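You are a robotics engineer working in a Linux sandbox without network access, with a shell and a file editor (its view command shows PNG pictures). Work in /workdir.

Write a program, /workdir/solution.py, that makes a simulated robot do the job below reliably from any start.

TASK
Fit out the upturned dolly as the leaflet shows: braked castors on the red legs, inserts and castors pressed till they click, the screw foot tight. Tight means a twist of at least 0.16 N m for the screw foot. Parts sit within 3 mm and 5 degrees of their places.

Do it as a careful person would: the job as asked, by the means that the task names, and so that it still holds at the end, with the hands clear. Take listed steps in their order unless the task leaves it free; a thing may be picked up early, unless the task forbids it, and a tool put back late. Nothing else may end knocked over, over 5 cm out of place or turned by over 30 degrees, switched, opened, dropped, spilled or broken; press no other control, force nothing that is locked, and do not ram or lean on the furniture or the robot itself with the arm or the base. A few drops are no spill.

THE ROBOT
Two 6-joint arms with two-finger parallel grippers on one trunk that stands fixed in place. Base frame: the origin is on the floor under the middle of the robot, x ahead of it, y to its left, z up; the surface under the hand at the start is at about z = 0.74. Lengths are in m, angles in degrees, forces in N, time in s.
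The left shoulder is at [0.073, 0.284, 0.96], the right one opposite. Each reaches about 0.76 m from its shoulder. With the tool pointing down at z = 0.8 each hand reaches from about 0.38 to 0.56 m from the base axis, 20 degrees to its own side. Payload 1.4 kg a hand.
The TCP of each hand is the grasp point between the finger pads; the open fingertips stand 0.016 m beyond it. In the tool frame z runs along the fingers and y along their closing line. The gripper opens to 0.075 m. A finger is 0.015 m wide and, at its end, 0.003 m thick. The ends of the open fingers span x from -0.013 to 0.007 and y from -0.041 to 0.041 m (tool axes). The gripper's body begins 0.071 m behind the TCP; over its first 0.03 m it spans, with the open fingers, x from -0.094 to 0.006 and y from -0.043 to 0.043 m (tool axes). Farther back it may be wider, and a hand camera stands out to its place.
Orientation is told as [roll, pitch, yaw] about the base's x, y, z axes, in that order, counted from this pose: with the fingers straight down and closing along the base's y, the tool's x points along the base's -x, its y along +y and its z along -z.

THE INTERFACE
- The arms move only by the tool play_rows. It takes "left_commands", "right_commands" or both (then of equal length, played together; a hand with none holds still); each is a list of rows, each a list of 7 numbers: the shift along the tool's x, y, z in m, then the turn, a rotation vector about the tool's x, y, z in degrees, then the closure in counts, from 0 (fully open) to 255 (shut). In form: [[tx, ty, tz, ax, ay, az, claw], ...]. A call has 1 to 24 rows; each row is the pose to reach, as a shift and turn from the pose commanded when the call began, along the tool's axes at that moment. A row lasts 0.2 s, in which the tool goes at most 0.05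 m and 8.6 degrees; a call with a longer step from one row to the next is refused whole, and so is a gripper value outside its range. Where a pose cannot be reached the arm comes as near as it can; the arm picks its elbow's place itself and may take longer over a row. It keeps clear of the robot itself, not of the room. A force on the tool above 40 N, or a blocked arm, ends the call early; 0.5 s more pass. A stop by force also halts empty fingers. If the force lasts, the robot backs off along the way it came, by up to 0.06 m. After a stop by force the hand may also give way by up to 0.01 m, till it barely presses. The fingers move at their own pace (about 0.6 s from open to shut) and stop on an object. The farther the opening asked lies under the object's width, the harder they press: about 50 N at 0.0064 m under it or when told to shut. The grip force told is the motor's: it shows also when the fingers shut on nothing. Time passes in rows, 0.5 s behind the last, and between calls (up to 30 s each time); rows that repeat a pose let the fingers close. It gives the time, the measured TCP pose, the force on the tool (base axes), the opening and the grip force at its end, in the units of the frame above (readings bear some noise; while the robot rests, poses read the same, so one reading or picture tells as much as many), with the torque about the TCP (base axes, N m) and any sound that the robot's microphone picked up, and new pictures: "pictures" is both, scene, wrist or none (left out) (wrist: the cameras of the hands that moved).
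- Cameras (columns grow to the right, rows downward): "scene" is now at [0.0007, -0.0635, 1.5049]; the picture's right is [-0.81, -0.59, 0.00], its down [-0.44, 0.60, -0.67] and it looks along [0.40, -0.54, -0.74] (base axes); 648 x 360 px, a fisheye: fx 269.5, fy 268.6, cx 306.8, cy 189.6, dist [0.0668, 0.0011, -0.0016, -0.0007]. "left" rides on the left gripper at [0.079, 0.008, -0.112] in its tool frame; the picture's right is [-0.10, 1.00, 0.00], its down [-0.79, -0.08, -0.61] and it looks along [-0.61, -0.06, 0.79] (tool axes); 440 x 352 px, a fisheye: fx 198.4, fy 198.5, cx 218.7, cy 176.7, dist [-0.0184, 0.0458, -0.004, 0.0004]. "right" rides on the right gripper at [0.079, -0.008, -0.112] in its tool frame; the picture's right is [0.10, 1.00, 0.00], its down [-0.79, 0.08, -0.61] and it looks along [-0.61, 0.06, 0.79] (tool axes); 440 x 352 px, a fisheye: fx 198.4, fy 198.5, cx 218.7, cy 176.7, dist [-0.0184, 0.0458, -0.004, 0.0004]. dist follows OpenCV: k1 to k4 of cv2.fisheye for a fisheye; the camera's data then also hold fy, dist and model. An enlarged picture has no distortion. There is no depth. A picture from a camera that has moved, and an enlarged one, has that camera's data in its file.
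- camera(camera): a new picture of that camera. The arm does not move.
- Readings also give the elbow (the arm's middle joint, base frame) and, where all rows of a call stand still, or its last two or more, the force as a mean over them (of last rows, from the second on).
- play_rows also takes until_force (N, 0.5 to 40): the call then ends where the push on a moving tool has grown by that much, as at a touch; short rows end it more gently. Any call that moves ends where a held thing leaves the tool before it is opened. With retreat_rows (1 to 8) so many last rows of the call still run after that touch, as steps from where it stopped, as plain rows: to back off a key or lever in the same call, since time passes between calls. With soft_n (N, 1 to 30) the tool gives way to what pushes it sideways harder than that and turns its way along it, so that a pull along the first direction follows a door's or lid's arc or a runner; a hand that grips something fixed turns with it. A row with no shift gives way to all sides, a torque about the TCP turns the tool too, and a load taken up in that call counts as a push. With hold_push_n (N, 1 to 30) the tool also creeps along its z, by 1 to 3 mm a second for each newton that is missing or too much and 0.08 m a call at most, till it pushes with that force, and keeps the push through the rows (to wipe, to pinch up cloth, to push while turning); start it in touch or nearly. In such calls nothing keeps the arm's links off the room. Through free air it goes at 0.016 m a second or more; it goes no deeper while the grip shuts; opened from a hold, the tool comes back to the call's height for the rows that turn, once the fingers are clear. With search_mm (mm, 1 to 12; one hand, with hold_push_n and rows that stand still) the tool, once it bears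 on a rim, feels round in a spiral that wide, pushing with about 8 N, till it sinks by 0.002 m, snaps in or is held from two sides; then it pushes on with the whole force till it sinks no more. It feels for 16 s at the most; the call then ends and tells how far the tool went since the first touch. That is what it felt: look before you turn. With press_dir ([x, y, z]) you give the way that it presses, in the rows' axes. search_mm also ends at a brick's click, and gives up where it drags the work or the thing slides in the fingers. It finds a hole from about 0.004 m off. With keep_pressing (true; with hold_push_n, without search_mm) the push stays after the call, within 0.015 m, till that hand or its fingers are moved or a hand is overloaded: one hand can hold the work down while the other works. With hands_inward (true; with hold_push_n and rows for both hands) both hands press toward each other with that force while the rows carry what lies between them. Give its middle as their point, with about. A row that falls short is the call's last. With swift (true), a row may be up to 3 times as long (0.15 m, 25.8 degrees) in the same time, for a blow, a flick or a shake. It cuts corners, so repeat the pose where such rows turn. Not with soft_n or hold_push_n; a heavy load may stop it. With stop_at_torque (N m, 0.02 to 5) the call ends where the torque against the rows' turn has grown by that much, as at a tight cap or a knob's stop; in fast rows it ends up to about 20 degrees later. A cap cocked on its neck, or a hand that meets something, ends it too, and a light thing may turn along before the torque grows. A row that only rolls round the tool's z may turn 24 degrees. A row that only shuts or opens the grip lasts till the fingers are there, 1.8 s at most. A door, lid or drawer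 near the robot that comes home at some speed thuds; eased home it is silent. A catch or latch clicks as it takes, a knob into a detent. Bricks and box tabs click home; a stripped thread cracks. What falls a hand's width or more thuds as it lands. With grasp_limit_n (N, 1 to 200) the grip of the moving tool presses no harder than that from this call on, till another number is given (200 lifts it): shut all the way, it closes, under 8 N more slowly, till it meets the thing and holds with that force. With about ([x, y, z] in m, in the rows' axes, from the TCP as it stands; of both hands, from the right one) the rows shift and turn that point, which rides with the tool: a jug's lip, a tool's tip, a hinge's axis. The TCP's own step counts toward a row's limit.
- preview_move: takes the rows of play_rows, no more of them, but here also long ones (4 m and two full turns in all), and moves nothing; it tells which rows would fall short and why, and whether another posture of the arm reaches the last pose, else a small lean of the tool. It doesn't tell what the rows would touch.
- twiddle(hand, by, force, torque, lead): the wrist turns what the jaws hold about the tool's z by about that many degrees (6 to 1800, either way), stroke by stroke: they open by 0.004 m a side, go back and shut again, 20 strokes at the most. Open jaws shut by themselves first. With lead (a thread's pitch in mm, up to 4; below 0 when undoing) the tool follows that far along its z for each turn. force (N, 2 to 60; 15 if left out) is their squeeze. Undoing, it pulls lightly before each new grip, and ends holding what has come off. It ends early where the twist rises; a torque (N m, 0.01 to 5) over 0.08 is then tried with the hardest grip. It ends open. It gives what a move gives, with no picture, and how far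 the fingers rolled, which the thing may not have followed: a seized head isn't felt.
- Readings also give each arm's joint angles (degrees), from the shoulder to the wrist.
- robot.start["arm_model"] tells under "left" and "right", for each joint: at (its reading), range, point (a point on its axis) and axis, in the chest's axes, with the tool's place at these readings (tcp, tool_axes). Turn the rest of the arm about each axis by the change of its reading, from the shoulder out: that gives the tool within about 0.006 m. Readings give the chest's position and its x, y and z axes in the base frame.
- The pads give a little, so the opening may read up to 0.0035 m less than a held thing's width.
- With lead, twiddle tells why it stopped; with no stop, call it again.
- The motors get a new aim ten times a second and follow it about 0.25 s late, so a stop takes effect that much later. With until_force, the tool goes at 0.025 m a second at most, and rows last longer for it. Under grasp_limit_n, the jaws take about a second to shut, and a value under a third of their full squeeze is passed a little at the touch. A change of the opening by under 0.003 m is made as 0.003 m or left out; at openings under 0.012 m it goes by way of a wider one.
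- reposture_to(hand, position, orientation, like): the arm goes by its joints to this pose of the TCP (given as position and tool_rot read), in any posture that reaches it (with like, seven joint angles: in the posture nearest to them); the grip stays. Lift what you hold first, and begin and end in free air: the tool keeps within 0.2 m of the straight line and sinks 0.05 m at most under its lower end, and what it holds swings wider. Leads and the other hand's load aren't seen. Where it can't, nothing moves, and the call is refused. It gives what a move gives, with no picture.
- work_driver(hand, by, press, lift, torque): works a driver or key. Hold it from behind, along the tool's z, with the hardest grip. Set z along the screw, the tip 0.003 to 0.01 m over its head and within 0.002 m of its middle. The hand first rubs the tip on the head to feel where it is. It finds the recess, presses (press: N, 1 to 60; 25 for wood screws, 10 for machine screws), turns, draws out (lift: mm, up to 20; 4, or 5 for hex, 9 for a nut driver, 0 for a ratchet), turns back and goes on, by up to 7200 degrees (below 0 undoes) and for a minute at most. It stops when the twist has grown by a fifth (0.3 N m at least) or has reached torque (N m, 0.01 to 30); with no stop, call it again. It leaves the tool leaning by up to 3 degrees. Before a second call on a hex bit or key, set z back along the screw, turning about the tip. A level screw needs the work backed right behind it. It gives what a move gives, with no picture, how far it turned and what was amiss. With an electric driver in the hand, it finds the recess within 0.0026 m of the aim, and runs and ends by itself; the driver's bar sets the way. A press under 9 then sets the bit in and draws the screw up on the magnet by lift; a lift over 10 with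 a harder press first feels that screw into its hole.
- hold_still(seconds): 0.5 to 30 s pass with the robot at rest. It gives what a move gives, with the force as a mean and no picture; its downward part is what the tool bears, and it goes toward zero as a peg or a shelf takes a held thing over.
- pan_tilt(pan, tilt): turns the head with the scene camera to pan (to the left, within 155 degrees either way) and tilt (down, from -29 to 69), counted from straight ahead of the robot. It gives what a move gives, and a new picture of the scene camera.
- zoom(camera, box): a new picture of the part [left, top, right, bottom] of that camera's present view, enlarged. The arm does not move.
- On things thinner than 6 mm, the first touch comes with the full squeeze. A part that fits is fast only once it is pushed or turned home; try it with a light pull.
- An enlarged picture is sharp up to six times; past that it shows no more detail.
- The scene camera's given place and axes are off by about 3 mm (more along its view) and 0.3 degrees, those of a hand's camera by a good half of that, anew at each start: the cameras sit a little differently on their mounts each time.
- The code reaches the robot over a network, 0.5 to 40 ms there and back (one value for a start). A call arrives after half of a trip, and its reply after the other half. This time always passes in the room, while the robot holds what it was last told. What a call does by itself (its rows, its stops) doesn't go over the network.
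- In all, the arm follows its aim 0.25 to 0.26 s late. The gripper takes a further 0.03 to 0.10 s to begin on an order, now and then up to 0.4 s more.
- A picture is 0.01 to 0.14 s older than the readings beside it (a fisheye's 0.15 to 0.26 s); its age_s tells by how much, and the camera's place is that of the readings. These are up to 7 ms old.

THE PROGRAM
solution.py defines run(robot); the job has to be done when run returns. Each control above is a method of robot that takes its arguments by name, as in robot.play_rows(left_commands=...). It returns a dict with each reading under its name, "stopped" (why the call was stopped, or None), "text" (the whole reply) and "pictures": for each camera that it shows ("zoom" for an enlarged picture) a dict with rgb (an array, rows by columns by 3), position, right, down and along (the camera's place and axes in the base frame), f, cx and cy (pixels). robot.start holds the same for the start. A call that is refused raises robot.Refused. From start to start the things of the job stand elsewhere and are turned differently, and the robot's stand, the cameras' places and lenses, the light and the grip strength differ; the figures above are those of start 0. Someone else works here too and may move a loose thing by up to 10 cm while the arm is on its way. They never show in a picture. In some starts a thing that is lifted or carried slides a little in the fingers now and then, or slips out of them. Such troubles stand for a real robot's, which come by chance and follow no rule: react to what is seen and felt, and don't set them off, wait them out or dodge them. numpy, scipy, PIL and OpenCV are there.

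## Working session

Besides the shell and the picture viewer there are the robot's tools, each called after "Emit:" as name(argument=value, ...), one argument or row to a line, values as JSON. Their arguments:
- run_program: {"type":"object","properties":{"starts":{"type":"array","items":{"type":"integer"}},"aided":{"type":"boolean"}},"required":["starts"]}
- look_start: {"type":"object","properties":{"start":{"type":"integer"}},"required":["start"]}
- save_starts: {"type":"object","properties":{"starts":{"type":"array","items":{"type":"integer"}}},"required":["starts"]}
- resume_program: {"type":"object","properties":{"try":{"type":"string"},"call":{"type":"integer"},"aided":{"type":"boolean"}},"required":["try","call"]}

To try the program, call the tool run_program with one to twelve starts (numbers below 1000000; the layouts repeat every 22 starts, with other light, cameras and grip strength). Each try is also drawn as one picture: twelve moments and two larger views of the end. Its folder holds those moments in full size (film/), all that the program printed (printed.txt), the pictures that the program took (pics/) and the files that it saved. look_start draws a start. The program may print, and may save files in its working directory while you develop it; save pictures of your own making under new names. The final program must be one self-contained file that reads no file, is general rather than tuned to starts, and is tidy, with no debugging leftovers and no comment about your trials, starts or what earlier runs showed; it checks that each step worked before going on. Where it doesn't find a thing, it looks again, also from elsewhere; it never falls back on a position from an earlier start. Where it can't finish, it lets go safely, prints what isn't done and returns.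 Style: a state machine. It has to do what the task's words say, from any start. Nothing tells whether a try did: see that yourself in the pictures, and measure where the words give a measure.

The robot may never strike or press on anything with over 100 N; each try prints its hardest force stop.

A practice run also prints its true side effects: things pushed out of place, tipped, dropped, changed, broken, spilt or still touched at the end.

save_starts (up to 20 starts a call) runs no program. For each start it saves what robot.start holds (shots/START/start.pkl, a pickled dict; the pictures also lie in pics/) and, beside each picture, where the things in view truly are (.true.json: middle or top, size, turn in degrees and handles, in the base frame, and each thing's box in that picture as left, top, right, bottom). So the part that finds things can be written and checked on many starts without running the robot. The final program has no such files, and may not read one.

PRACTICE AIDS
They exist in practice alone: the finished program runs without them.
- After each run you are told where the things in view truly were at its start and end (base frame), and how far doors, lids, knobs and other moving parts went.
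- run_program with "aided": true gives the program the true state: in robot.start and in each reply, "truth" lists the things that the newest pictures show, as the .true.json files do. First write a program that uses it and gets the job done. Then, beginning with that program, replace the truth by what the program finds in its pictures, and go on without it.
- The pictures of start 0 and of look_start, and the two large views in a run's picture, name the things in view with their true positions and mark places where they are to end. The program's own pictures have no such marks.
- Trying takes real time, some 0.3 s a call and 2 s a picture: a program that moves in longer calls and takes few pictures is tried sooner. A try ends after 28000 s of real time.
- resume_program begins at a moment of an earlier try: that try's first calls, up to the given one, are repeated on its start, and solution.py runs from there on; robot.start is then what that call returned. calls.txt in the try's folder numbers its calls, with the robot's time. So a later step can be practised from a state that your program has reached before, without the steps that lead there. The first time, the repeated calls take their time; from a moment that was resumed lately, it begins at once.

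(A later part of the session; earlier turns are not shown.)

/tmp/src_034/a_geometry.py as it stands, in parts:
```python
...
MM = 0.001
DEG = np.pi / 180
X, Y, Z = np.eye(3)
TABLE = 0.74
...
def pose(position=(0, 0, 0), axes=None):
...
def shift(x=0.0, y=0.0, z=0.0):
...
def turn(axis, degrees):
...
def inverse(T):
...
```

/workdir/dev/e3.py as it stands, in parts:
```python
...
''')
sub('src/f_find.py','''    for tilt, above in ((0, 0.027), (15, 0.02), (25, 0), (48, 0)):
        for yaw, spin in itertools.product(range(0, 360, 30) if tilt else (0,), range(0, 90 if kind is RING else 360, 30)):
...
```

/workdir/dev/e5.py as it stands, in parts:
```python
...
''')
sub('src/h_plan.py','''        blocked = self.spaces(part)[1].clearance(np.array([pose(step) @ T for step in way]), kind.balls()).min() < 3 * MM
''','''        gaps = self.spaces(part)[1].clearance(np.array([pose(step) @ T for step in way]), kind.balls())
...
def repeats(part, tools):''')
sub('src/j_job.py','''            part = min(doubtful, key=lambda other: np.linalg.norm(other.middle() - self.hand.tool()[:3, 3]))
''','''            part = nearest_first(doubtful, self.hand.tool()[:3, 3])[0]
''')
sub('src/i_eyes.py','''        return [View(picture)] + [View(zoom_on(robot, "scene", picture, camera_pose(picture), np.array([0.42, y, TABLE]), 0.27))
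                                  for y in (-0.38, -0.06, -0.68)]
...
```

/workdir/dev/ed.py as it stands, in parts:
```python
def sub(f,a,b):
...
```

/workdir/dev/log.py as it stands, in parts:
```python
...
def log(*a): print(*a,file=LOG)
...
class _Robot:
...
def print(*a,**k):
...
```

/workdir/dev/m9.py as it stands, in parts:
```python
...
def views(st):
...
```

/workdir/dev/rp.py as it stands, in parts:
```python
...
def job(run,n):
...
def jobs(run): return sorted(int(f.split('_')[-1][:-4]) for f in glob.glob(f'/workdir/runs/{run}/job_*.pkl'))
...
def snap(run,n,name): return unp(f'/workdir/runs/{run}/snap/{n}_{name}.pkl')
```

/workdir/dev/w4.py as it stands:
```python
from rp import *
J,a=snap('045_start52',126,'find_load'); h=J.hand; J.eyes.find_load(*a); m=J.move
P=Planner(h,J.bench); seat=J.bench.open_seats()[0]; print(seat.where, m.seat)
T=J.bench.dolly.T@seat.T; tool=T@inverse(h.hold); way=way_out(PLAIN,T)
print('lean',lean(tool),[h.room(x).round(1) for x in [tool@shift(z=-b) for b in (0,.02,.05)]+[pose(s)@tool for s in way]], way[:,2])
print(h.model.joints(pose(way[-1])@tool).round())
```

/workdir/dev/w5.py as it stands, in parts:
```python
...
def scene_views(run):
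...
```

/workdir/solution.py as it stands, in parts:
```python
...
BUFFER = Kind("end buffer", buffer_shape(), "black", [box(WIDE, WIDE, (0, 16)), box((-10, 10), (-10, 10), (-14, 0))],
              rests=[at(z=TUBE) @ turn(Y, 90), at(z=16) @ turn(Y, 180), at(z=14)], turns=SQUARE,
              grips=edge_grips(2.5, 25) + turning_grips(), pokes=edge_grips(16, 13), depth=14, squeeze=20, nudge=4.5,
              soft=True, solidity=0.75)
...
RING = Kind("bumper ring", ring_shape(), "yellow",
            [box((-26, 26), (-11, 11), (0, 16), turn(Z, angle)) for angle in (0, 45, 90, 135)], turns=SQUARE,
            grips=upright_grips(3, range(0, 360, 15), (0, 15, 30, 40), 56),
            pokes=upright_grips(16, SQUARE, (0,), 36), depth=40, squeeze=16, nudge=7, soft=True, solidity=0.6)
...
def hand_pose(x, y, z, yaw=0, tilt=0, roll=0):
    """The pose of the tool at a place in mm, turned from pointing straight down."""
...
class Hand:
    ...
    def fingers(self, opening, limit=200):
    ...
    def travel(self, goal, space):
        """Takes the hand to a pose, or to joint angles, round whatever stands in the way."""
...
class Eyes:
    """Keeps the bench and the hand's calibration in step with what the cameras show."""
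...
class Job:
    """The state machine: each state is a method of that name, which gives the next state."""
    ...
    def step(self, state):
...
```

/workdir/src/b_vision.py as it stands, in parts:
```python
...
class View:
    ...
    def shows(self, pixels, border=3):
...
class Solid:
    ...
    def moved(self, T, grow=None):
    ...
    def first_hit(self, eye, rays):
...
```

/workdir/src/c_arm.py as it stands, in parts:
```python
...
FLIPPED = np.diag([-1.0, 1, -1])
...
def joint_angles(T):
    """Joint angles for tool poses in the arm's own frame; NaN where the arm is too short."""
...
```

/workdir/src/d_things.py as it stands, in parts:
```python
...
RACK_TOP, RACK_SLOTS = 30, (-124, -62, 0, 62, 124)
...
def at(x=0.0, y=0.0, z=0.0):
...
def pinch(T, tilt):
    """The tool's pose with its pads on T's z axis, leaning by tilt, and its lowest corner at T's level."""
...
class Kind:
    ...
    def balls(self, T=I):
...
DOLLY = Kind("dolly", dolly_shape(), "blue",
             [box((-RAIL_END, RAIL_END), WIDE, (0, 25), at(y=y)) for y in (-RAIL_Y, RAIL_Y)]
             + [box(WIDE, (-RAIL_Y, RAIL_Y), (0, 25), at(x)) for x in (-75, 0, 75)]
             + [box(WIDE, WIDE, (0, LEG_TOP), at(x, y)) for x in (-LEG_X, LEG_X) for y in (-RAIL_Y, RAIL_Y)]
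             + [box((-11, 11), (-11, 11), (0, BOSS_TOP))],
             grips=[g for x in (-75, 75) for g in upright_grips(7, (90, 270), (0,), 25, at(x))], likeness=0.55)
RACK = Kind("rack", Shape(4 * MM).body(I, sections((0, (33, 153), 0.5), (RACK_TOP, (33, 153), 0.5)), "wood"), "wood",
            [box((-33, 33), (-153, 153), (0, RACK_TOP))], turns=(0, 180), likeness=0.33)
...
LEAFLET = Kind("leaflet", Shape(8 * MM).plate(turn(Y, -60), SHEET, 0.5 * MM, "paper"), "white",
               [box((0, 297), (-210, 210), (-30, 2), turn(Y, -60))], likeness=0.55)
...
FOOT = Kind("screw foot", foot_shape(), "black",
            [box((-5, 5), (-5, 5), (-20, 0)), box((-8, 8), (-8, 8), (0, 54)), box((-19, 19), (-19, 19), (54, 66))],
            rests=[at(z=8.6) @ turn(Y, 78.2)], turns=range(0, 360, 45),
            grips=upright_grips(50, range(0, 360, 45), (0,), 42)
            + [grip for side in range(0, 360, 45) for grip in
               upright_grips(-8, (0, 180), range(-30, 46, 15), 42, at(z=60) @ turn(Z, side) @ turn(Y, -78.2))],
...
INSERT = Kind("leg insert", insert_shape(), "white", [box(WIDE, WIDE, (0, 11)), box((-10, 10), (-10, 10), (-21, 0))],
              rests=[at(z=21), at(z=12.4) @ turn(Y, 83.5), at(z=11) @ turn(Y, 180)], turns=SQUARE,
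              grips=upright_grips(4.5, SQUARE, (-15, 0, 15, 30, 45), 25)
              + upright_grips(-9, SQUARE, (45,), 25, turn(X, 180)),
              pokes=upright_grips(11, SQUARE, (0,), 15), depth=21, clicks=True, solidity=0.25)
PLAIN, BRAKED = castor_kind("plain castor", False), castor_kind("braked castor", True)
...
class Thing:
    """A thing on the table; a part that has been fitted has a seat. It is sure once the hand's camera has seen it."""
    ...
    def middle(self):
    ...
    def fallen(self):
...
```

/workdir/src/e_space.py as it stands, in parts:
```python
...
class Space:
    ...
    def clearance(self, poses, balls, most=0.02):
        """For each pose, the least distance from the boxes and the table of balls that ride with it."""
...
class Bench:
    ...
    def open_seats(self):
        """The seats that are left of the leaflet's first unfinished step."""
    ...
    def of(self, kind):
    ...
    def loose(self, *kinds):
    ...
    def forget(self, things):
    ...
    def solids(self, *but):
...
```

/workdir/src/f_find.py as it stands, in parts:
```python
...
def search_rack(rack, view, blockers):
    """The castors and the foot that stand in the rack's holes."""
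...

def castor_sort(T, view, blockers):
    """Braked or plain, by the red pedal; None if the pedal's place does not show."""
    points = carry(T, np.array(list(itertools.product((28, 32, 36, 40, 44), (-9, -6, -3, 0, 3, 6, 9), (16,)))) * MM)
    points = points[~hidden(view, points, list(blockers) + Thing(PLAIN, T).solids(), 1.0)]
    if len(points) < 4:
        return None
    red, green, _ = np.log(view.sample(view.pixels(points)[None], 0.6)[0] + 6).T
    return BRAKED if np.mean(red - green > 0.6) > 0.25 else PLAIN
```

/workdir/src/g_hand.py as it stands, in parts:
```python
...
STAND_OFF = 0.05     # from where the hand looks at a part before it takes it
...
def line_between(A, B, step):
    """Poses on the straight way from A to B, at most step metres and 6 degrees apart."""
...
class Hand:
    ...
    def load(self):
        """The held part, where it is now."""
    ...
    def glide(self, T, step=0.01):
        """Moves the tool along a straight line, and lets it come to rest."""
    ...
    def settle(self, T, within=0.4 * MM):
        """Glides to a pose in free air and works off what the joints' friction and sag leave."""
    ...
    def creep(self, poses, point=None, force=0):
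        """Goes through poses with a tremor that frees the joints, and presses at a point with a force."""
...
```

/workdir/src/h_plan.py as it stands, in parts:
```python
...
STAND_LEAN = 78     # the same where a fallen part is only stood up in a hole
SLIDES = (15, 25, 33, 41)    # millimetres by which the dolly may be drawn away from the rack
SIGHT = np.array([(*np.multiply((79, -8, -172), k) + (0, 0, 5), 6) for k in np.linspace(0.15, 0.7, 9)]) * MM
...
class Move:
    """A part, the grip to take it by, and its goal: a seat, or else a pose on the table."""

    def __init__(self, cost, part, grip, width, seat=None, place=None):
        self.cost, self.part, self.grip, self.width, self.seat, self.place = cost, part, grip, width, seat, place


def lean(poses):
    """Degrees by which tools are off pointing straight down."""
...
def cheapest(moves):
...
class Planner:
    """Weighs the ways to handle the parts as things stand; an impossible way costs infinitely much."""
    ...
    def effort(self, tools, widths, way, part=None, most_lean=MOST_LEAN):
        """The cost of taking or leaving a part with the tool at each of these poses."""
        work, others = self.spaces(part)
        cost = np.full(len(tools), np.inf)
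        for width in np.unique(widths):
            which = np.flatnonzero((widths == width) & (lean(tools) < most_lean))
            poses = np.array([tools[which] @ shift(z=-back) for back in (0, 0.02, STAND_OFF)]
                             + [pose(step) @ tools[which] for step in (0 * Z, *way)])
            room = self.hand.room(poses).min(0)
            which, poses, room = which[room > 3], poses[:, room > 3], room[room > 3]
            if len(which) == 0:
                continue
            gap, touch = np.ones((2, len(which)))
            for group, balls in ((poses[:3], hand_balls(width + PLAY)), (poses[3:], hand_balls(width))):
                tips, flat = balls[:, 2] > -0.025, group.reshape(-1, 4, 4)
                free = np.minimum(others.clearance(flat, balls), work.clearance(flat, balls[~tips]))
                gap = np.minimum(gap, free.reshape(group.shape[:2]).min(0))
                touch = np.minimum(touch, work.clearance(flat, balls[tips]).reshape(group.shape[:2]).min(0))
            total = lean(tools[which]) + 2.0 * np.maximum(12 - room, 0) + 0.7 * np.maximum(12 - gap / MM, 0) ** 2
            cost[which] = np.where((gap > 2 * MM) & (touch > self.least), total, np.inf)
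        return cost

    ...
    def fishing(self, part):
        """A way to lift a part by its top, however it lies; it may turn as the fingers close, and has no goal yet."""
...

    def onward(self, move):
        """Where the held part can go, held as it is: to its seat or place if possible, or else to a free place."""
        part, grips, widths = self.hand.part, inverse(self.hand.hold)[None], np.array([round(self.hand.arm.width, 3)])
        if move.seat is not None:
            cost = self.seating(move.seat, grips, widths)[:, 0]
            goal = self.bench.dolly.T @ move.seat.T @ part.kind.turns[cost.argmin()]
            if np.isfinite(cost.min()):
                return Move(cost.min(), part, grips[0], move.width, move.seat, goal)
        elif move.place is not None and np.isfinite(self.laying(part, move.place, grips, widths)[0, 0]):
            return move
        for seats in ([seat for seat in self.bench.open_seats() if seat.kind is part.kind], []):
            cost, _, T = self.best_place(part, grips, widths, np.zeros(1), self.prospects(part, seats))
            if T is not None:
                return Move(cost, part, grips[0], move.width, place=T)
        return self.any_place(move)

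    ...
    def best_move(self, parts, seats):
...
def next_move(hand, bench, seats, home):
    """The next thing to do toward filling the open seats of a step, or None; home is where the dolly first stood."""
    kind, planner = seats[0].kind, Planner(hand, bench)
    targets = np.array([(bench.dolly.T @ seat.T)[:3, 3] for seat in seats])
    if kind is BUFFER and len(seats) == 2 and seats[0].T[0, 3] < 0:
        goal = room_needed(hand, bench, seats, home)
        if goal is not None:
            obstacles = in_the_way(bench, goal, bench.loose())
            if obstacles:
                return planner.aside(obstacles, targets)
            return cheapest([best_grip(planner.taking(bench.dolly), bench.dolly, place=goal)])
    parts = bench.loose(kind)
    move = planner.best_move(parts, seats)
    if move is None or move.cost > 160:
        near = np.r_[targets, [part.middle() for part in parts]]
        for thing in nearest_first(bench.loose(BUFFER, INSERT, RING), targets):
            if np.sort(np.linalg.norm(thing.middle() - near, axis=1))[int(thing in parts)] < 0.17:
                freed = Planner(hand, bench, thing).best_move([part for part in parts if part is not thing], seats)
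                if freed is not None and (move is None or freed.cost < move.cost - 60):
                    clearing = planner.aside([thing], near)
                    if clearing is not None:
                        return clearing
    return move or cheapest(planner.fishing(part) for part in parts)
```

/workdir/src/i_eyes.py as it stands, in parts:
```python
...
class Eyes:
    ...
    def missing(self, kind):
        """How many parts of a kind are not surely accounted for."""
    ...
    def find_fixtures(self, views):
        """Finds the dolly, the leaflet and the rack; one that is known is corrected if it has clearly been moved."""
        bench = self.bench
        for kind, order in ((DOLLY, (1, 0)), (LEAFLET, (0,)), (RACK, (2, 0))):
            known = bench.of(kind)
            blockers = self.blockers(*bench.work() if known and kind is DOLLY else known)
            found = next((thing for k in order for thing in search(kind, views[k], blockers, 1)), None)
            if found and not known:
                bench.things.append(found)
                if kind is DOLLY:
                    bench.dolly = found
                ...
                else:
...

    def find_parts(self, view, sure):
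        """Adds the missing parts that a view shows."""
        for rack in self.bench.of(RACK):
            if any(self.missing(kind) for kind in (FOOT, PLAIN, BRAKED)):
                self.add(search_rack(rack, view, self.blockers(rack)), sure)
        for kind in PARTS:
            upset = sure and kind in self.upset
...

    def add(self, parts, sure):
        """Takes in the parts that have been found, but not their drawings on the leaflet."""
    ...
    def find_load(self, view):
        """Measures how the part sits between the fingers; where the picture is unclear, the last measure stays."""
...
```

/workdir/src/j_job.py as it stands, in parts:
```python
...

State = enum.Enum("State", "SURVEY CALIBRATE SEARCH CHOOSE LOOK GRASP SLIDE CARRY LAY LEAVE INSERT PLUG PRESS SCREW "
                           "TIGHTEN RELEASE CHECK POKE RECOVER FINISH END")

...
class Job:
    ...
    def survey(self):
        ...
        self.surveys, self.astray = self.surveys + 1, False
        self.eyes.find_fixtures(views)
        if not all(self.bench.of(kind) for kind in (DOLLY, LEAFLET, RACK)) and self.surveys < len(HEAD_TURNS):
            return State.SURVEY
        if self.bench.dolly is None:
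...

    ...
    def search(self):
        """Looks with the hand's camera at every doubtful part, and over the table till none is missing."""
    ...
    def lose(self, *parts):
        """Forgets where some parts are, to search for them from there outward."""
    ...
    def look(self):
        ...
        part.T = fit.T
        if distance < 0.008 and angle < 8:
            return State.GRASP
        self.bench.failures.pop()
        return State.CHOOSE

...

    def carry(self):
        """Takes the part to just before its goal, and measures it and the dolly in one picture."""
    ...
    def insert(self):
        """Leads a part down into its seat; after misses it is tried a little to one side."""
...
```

View /tmp/a.png

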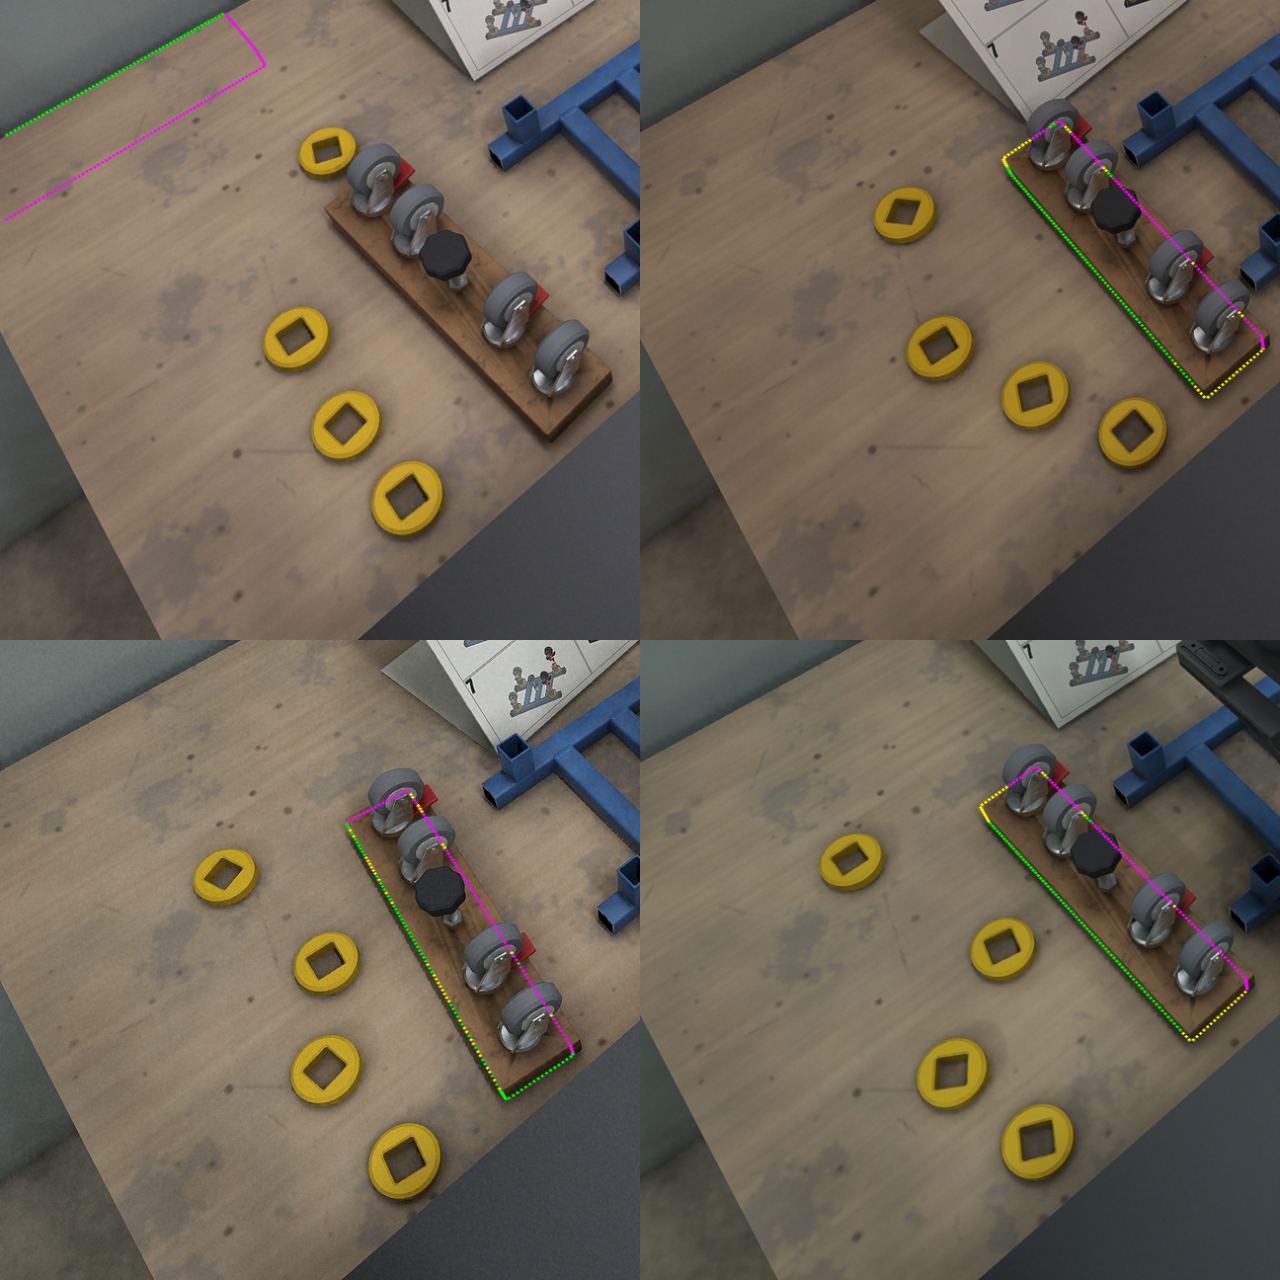

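```bash
cd /workdir; cp -r src dev/old/src_045; python - <<'E'
import sys; sys.path.insert(0,'dev')
from ed import sub
sub('src/i_eyes.py','''        """Finds the dolly, the leaflet and the rack; one that is known is corrected if it has clearly been moved."""
        bench = self.bench
        for kind, order in ((DOLLY, (1, 0)), (LEAFLET, (0,)), (RACK, (2, 0))):''','''        """Finds the dolly and the leaflet; one that is known is corrected if it has clearly been moved."""
        bench = self.bench
        for kind, order in ((DOLLY, (1, 0)), (LEAFLET, (0,))):''')
sub('src/i_eyes.py','''    def find_parts(self, view, sure):
        """Adds the missing parts that a view shows."""
        for rack in self.bench.of(RACK):
            if any(self.missing(kind) for kind in (FOOT, PLAIN, BRAKED)):
                self.add(search_rack(rack, view, self.blockers(rack)), sure)
''','''    def find_rack(self, whole, close):
        """Takes for the rack what looks like it and has the most parts in its holes; in doubt, the known one stays."""
        known = self.bench.of(RACK)
        blockers = self.blockers(*known, *self.bench.loose(FOOT, PLAIN, BRAKED))
        racks = known + search(RACK, close, blockers, 2) + search(RACK, whole, blockers, 2)
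        counts = [len(search_rack(rack, close, blockers)) + 1.5 * (rack in known) for rack in racks]
        if max(counts, default=0) > 1:
            self.bench.forget(known)
            self.bench.things.append(racks[np.argmax(counts)])

    def find_parts(self, view, sure):
        """Adds the missing parts that a view shows."""
        for rack in 2 * self.bench.of(RACK):
            if any(self.missing(kind) for kind in (FOOT, PLAIN, BRAKED)):
                self.add(search_rack(rack, view, self.blockers(rack)), sure)
            align_rack(rack, self.bench.loose(FOOT, PLAIN, BRAKED))
''')
sub('src/f_find.py','''def castor_sort(T, view, blockers):''','''def align_rack(rack, parts):
    """Corrects the rack's pose by the parts that stand in its holes."""
    pairs = [(y, part.T[:2, 3]) for y in RACK_SLOTS for part in parts
             if not part.fallen() and np.linalg.norm(part.T[:3, 3] - (rack.T @ at(0, y, RACK_TOP))[:3, 3]) < 0.025]
    if len({y for y, _ in pairs}) >= 3:
        (dx, dy), middle = np.polyfit(*zip(*pairs), 1)
        rack.T = shift(*middle, TABLE) @ turn(Z, np.arctan2(-dx, dy) / DEG)


def castor_sort(T, view, blockers):''')
sub('src/j_job.py','''        self.eyes.find_fixtures(views)
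''','''        self.eyes.find_fixtures(views)
        self.eyes.find_rack(views[0], views[2])
''')
E
cat > dev/w7.py <<'E'
from w5 import *
import re
for run in sys.argv[1:]:
    t0=time.time(); J=job(run,jobs(run)[0]); V=scene_views(run); B=J.bench; E=J.eyes
    old=[p for p in B.loose(FOOT,PLAIN,BRAKED)]; R0=Thing(RACK,B.of(RACK)[0].T); 
    pos=np.array([p.T[:2,3] for p in old]); mid=pos.mean(0)
    B.forget(B.loose()+B.of(RACK)); E.upset=set()
    r=pickle.load(open('/workdir/shots/1/start.pkl','rb')); J.arm.q=joint_angles(inverse(J.arm.base)@pose(r['right_position'],FLIPPED))
    E.find_rack(V[0],V[2]); R=B.of(RACK)
    if not R: print(run,'NONE'); continue
    a=(R[0].T[:2,3]-mid)*1e3; E.find_parts(V[2],False); b=(R[0].T[:2,3]-mid)*1e3
    print(run[-7:],'old',((R0.T[:2,3]-mid)*1e3).round(),'new',a.round(),b.round(),len(B.loose(FOOT,PLAIN,BRAKED)),'%.0fs'%(time.time()-t0),flush=True)
E
cd dev; R=$(ls ../runs | grep -E "^04[45]_"); (python w7.py $(echo $R | cut -d' ' -f1-12) > /tmp/o1 2>&1 &  python w7.py $(echo $R | cut -d' ' -f13-24) > /tmp/o2 2>&1; wait); cat /tmp/o1 /tmp/o2
```

```text
start28 old [0. 2.] new [0. 2.] [ 1. -2.] 5 14s
start29 old [3. 1.] new [3. 1.] [ 3. -3.] 5 16s
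start35 old [1. 1.] new [1. 1.] [ 1. -2.] 5 16s
start36 old [5. 3.] new [5. 3.] [ 5. -1.] 5 14s
start37 old [3. 1.] new [3. 1.] [ 4. -3.] 5 14s
start38 old [3. 4.] new [3. 4.] [ 3. -1.] 5 13s
start39 old [5. 2.] new [5. 2.] [ 4. -2.] 5 12s
start41 old [4. 5.] new [4. 5.] [4. 0.] 5 14s
start44 old [4. 2.] new [4. 2.] [ 6. -3.] 5 14s
start45 old [3. 4.] new [3. 4.] [ 3. -0.] 5 12s
start46 old [-0.  2.] new [-0.  2.] [ 0. -2.] 5 10s
start48 old [ 1. -0.] new [ 1. -0.] [ 1. -4.] 5 13s
start20 old [5. 3.] new [5. 3.] [ 5. -1.] 5 15s
start21 old [3. 6.] new [3. 6.] [4. 2.] 5 16s
start47 old [399. 156.] new [-1.  5.] [-1. -1.] 5 16s
start49 old [2. 4.] new [2. 4.] [ 2. -0.] 5 15s
start50 old [-1.  4.] new [-1.  4.] [-0.  0.] 5 11s
start51 old [2. 1.] new [2. 1.] [ 3. -3.] 5 13s
start52 old [-2.  3.] new [1. 6.] [ 1. -1.] 5 17s
start53 old [ 0. -0.] new [ 0. -0.] [ 3. -3.] 5 14s
start54 old [2. 4.] new [2. 4.] [ 3. -1.] 5 13s
start55 old [ 2. -0.] new [ 2. -0.] [ 2. -4.] 5 15s
start56 old [1. 3.] new [1. 3.] [ 4. -0.] 5 11s
start63 old [1. 5.] new [1. 5.] [ 2. -0.] 5 11s
```

```bash
cd /workdir; grep -n -A32 "^class Solid" src/b_vision.py; python - <<'E'
import sys; sys.path.insert(0,'dev')
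from ed import sub
sub('src/f_find.py','''[:3, 3]) < 0.025]
    if len({y''','''[:3, 3]) < 0.02]
    if len({y''')
sub('src/h_plan.py','''        cost = np.full(len(tools), np.inf)
        for width in np.unique(widths):
            which = np.flatnonzero((widths == width) & (lean(tools) < most_lean))
            poses = np.array([tools[which] @ shift(z=-back) for back in (0, 0.02, STAND_OFF)]
                             + [pose(step) @ tools[which] for step in (0 * Z, *way)])
            room = self.hand.room(poses).min(0)
            which, poses, room = which[room > 3], poses[:, room > 3], room[room > 3]
''','''        cost = np.full(len(tools), np.inf)
        retreat, spare = (0.025, 1.5) if self.hand.part and part is None else (STAND_OFF, 3)
        for width in np.unique(widths):
            which = np.flatnonzero((widths == width) & (lean(tools) < most_lean))
            poses = np.array([tools[which] @ shift(z=-back) for back in (0, 0.02, retreat)]
                             + [pose(step) @ tools[which] for step in (0 * Z, *way)])
            room = self.hand.room(poses).min(0)
            which, poses, room = which[room > spare], poses[:, room > spare], room[room > spare]
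''')
sub('src/h_plan.py','''        """The cost of taking or leaving a part with the tool at each of these poses."""''','''        """The cost of taking or leaving a part with the tool at each of these poses; the held one gets more leeway."""''')
sub('src/h_plan.py','''    def onward(self, move):''','''    def dragging(self, part):
        """A way to draw a part out into the open with the fingertips pressed on its top."""
        spot = (part.T @ part.kind.head[1])[:3, 3] if part.kind.head else part.middle()
        drop = min(solid.first_hit(spot + Z, -Z[None])[0] for solid in part.solids())
        tools = np.array([pinch(pose(spot + Z * (1 - drop)) @ turn(Z, yaw), tilt) for yaw in range(0, 360, 15)
                          for tilt in (-30, -15, 0, 15, 30, 45)])
        space, risk, moves = self.bench.space(part, table=False), self.risk(tools, part), []
        for angle in range(0, 360, 30):
            way = np.outer((0.015, 0.03, 0.05), turn(Z, angle)[:3, 0])
            gaps = space.clearance(np.array([pose(step) @ part.T for step in way]), part.kind.balls())
            end = (spot + way[-1])[:2]
            cost = self.effort(tools, np.zeros(len(tools)), way, part) + risk
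            cost += (3 * np.linalg.norm(end - np.clip(end, *OPEN_TABLE)) - 5 * gaps.sum()) / MM
            moves.append(Move(cost.min(), part, inverse(part.T) @ tools[cost.argmin()], 0, place=pose(way[-1]) @ part.T))
        return cheapest(moves)

    def onward(self, move):''')
sub('src/h_plan.py','''SLIDES = (15''','''OPEN_TABLE = ((0.28, -0.7), (0.45, 0.0))    # corners of the part of the table where the hand works with ease
SLIDES = (15''')
sub('src/h_plan.py','''    parts = bench.loose(kind)
    move = planner.best_move(parts, seats)
''','''    parts = bench.loose(kind)
    move = planner.best_move(parts, seats)
''')
sub('src/h_plan.py','''    return move or cheapest(planner.fishing(part) for part in parts)''','''    move = move or cheapest(planner.fishing(part) for part in parts)
    if move is None:
        return cheapest(planner.dragging(part) for part in parts)
    failures = sum(np.linalg.norm(T[:3, 3] - move.part.middle()) < 0.045 for T in bench.failures)
    return (planner.dragging(move.part) if failures % 3 == 2 and move.part.T[2, 3] < TABLE + 0.1 else None) or move''')
E
```

```text
80:class Solid:
81-    """A convex body, less an optional convex hole."""
82-
83-    def __init__(self, corners, tint=None, hole=None, grow=0.0):
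84-        self.corners, self.tint, self.hole, self.grow = np.asarray(corners, float), tint, hole, grow
85-        self.planes = np.unique(ConvexHull(self.corners).equations.round(6), axis=0)
86-
87-    def moved(self, T, grow=None):
88-        other = Solid.__new__(Solid)
89-        other.corners, other.tint = carry(T, self.corners), self.tint
90-        other.planes, other.grow = self.planes @ inverse(T), self.grow if grow is None else grow
91-        other.hole = self.hole and self.hole.moved(T)
92-        return other
93-
94-    def span(self, eye, rays):
95-        """Where rays enter and leave, in units of the rays."""
96-        slope = rays @ self.planes[:, :3].T
97-        slope[np.abs(slope) < 1e-12] = 1e-12
98-        t = -(self.planes[:, :3] @ eye + self.planes[:, 3] - self.grow) / slope
99-        return np.where(slope < 0, t, -np.inf).max(1), np.where(slope > 0, t, np.inf).min(1)
100-
101-    def first_hit(self, eye, rays):
102-        enter, leave = self.span(eye, rays)
103-        if self.hole is not None:
104-            start, end = self.hole.span(eye, rays)
105-            enter = np.where((start <= enter) & (enter < end), end, enter)
106-        return np.where((enter < leave) & (enter > 0), enter, np.inf)
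107-
108-    def distance(self, points):
109-        """A lower bound of the points' distance, negative inside."""
110-        return (points @ self.planes[:, :3].T + self.planes[:, 3]).max(-1)
111-
112-
```

```bash
cd /workdir; python - <<'E'
import sys,re; sys.path.insert(0,'dev')
from ed import sub
s=open('src/h_plan.py').read()
a=s.index('    def dragging(self, part):'); b=s.index('    def onward(self, move):')
s=s[:a]+'''    def dragging(self, part):
        """A way to draw a part out into the open, with the fingertips pressed on its top."""
        spot = (part.T @ part.kind.head[1])[:3, 3] if part.kind.head else part.middle()
        rays = 0.007 * np.array([X, -X, Y, -Y]) - Z
        height = 1 - min(1, *(solid.first_hit(spot + Z, rays).min() for solid in part.solids()))
        tools = np.array([pinch(pose(spot + Z * height) @ turn(Z, yaw), tilt) for yaw in range(0, 360, 15)
                          for tilt in range(-30, 46, 15)])
        space, risk, moves = self.bench.space(part, table=False), self.risk(tools, part), []
        for angle in range(0, 360, 30):
            way = np.outer((0, 0.015, 0.03, 0.05), turn(Z, angle)[:3, 0])
            gaps = space.clearance(np.array([pose(step) @ part.T for step in way]), part.kind.balls())
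            if gaps.min() > max(min(gaps[0], 0) - 0.004, -0.01):
                end = (spot + way[-1])[:2]
                cost = self.effort(tools, np.zeros(len(tools)), way[1:], part) + risk
                cost += (3 * np.linalg.norm(end - np.clip(end, *OPEN_TABLE)) - 5 * gaps.sum()) / MM
                grip = inverse(part.T) @ tools[cost.argmin()]
                moves.append(Move(cost.min(), part, grip, 0, place=pose(way[-1]) @ part.T))
        return cheapest(moves)

'''+s[b:]
open('src/h_plan.py','w').write(s)
sub('src/h_plan.py','''    return (planner.dragging(move.part) if failures % 3 == 2 and move.part.T[2, 3] < TABLE + 0.1 else None) or move''','''    return (planner.dragging(move.part) if failures % 3 == 2 else None) or move''')
sub('src/h_plan.py','''    """A part, the grip to take it by, and its goal: a seat, or else a pose on the table."""''','''    """A part, the grip to take it by (of no width to drag it), and its goal: a seat, or else a pose on the table."""''')
sub('src/j_job.py','''State = enum.Enum("State", "SURVEY CALIBRATE SEARCH CHOOSE LOOK GRASP SLIDE CARRY LAY LEAVE INSERT PLUG PRESS SCREW "
                           "TIGHTEN RELEASE CHECK POKE RECOVER FINISH END")''','''State = enum.Enum("State", "SURVEY CALIBRATE SEARCH CHOOSE LOOK GRASP SLIDE DRAG CARRY LAY LEAVE INSERT PLUG PRESS "
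                           "SCREW TIGHTEN RELEASE CHECK POKE RECOVER FINISH END")''')
sub('src/j_job.py','''        if distance < 0.008 and angle < 8:
            return State.GRASP
''','''        if distance < 0.008 and angle < 8:
            return State.GRASP if move.width else State.DRAG
''')
sub('src/j_job.py','''    def carry(self):''','''    def drag(self):
        """Presses the fingertips on a part that they cannot get round, and draws it out."""
        hand, part = self.hand, self.move.part
        T, goal = part.T @ self.move.grip, self.move.place @ self.move.grip
        hand.settle(shift(z=0.004) @ T, MM)
        poses = np.concatenate([[T] * 3, line_between(T, goal, 0.003), [goal] * 3])
        hand.creep(poses, poses[:, :3, 3], -5 * Z)
        hand.glide(shift(z=0.03) @ goal)
        part.T = self.move.place
        return self.lose(part)

    def carry(self):''')
E
sed -i 's/elif l.startswith((.LEAVE.,.SURVEY.))/elif l.startswith(("LEAVE","SURVEY","DRAG"))/' dev/dl.py
cat > dev/w8.py <<'E'
from rp import *
for a in sys.argv[1:]:
    run,n=a.split(':'); js=jobs(run); J=job(run,js[int(n)] if int(n)<0 else int(n)); B=J.bench; R=job(run,js[0]).bench.of(RACK)[0]; B.of(RACK)[0].T=R.T
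    seats=B.open_seats(); P=Planner(J.hand,B)
    for p in B.loose(seats[0].kind):
        t0=time.time(); m=P.dragging(p)
        print(a,p.kind.name,p.middle().round(3),None if m is None else ('cost %.0f lean %.0f'%(m.cost,lean(p.T@m.grip)),((m.place-p.T)[:2,3]*1e3).round(),'tip z %.3f'%carry(p.T@m.grip,Z*.016)[2]),'%.1fs'%(time.time()-t0))
E
cd dev; python w8.py 045_start55:309 044_start29:-3 044_start48:-2 044_start46:721 044_start41:220 045_start20:-1; python w4.py >/dev/null; python - <<'E'
from rp import *
J,a=snap('045_start52',126,'find_load'); h=J.hand; J.bench.crowded=[]; J.eyes.find_load(*a); m=J.move; m.seat=J.bench.open_seats()[0]
r=Planner(h,J.bench).onward(m); print(r.seat and r.seat.where,r.cost)
E
```

```text
045_start55:309 end buffer [ 0.548 -0.208  0.752] ('cost -6 lean 0', array([-25., -43.]), 'tip z 0.766') 0.6s
044_start29:-3 braked castor [ 0.564 -0.17   0.746] ('cost 98 lean 30', array([-43., -25.]), 'tip z 0.766') 0.1s
044_start48:-2 braked castor [ 0.316 -0.322  0.773] ('cost -22 lean 15', array([25., 43.]), 'tip z 0.803') 1.3s
044_start46:721 braked castor [ 0.554 -0.141  0.769] ('cost 214 lean 30', array([25., 43.]), 'tip z 0.791') 0.4s
044_start41:220 end buffer [ 0.265 -0.66   0.755] ('cost -390 lean 0', array([50.,  0.]), 'tip z 0.772') 1.1s
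blue corner 2 13.85262453708956Traceback (most recent call last):
  File "/workdir/dev/w8.py", line 5, in <module>
    for p in B.loose(seats[0].kind):
                     ~~~~~^^^
IndexError: list index out of range
```

```bash
cd /workdir; cat dev/x_slip.py; cat dev/build.sh; cat > dev/x_wedge.py <<'E'

_add=Eyes.add
def _add2(s,parts,sure):
    _add(s,parts,sure)
    for p in parts:
        if sure and p.kind in s.upset: log('   FOUND',p.kind.name,p.middle().round(3).tolist(),'up',p.T[:3,2],'' if p.propped else 'REST')
Eyes.add=_add2
def run(robot):
    J=Job(_Robot(robot)); J.hand.job=J; hand,B=J.hand,J.bench
    rng=np.random.default_rng(int(robot.start['pictures']['scene']['rgb'].sum())%100000)
    state=State.SURVEY
    while state is not State.CHOOSE: state=J.step(state)
    steps=list(B.steps); done=[]
    for kind in (BUFFER,(RING,INSERT)[rng.integers(2)],(PLAIN,BRAKED)[rng.integers(2)]):
        B.steps=sorted(steps,key=lambda st: st[0].kind is not kind); J.rounds=0; B.failures=[]; B.crowded=[]
        state=State.CHOOSE
        while not(state is State.CARRY and hand.part.kind is kind) and state not in(State.END,State.FINISH): state=J.step(state)
        if state is not State.CARRY: continue
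        leaf,rack=B.of(LEAFLET)[0].T,B.of(RACK)[0].T
        for k in range(200):
            if rng.random()<.6: p=carry(leaf,(rng.uniform(-.02,.015),rng.uniform(-.19,.2),0))
            else:
                ends=[carry(rack,(rng.uniform(-.05,.05),e*rng.uniform(.15,.19),0)) for e in(-1,1)]; p=max(ends,key=lambda e:e[0])
            T=hand_pose(0,0,0,np.arctan2(p[1]+.3,p[0]-.06)/DEG+rng.choice([-90,0,90]),rng.choice([0,15,30]),rng.choice([-25,0,25]))
            T=pose(p+Z*rng.uniform(.09,.13)-carry(T@hand.hold,kind.middle))@T
            if hand.room(T)>3 and B.space().clearance(T[None],hand.balls())[0]>.012: break
        else: log('no drop place')
        part=hand.part; others=[t for t in B.loose(kind)]
        try: hand.travel(T,B.space()); hand.fingers(hand.arm.width+.012)
        except Trouble as e: log('drop',e)
        log('>>> carry: DROPPED',kind.name,p.round(3)); J.misses=0; J.rounds=1
        _nm=globals()['next_move']
        def only(hand,bench,seats,home):
            loose=bench.loose
            bench.loose=lambda *k: [t for t in loose(*k) if not(k==(kind,) and any(np.linalg.norm(t.middle()-o.middle())<.015 for o in others))]
            try: return _nm(hand,bench,seats,home) if bench.loose(kind) else None
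            finally: del bench.loose
        globals()['next_move']=only
        state=State.RECOVER
        while state not in(State.INSERT,State.PLUG,State.FINISH,State.END): state=J.step(state)
        globals()['next_move']=_nm
        done.append((kind.name,p[:2].round(2).tolist(),state.name)); log('>>> RESULT',done[-1])
        if state is State.FINISH: break
        if kind.head: break
        J.move.seat=J.move.place=None; state=State.CARRY
        while state not in(State.CHOOSE,State.FINISH,State.END): state=J.step(state)
    print(done)
E
dev/build.sh log.py x_wedge.py; python -m py_compile solution.py; awk 'length>120' src/*.py
```

```text
# dev: let one plain and one braked castor (and in some starts the foot) fall once
SURVEYS=2
_grasp=Job.grasp
def grasp(s):
    part=s.move.part; T=part.T
    r=_grasp(s)
    if r is State.CARRY and part.kind.head:
        if not hasattr(s,'rng'): s.rng=np.random.default_rng(int(abs(s.home[1,3])*1e7)); s.count={'screw foot':int(s.rng.random()>.25),'plain castor':int(s.rng.random()<.65),'braked castor':int(s.rng.random()<.5)}
        k=part.kind.name; s.count[k]-=1
        if s.count[k]==-1 and T[2,2]>.99:
            hand=s.hand
            hand.glide(hand.reachable(hand.tool(),pose(np.r_[s.rng.normal(0,.006,2),s.rng.uniform(0,.012)])@hand.tool()))
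            hand.fingers(hand.arm.width+.008)
            raise Trouble('DROPPED '+part.kind.name)
    return r
Job.grasp=grasp
_add=Eyes.add
def add(s,parts,sure):
    for p in parts:
        if p.fallen() or p.propped: log('   FOUND',p.kind.name,p.middle().round(3).tolist(),'up',p.T[2,:3],'' if p.propped else 'REST')
    return _add(s,parts,sure)
Eyes.add=add
#!/bin/sh
cd /workdir; cat src/[a-y]_*.py > solution.py; for f in "$@"; do cat dev/$f >> solution.py; done; python -m py_compile solution.py && wc -l solution.py
2643 solution.py
```

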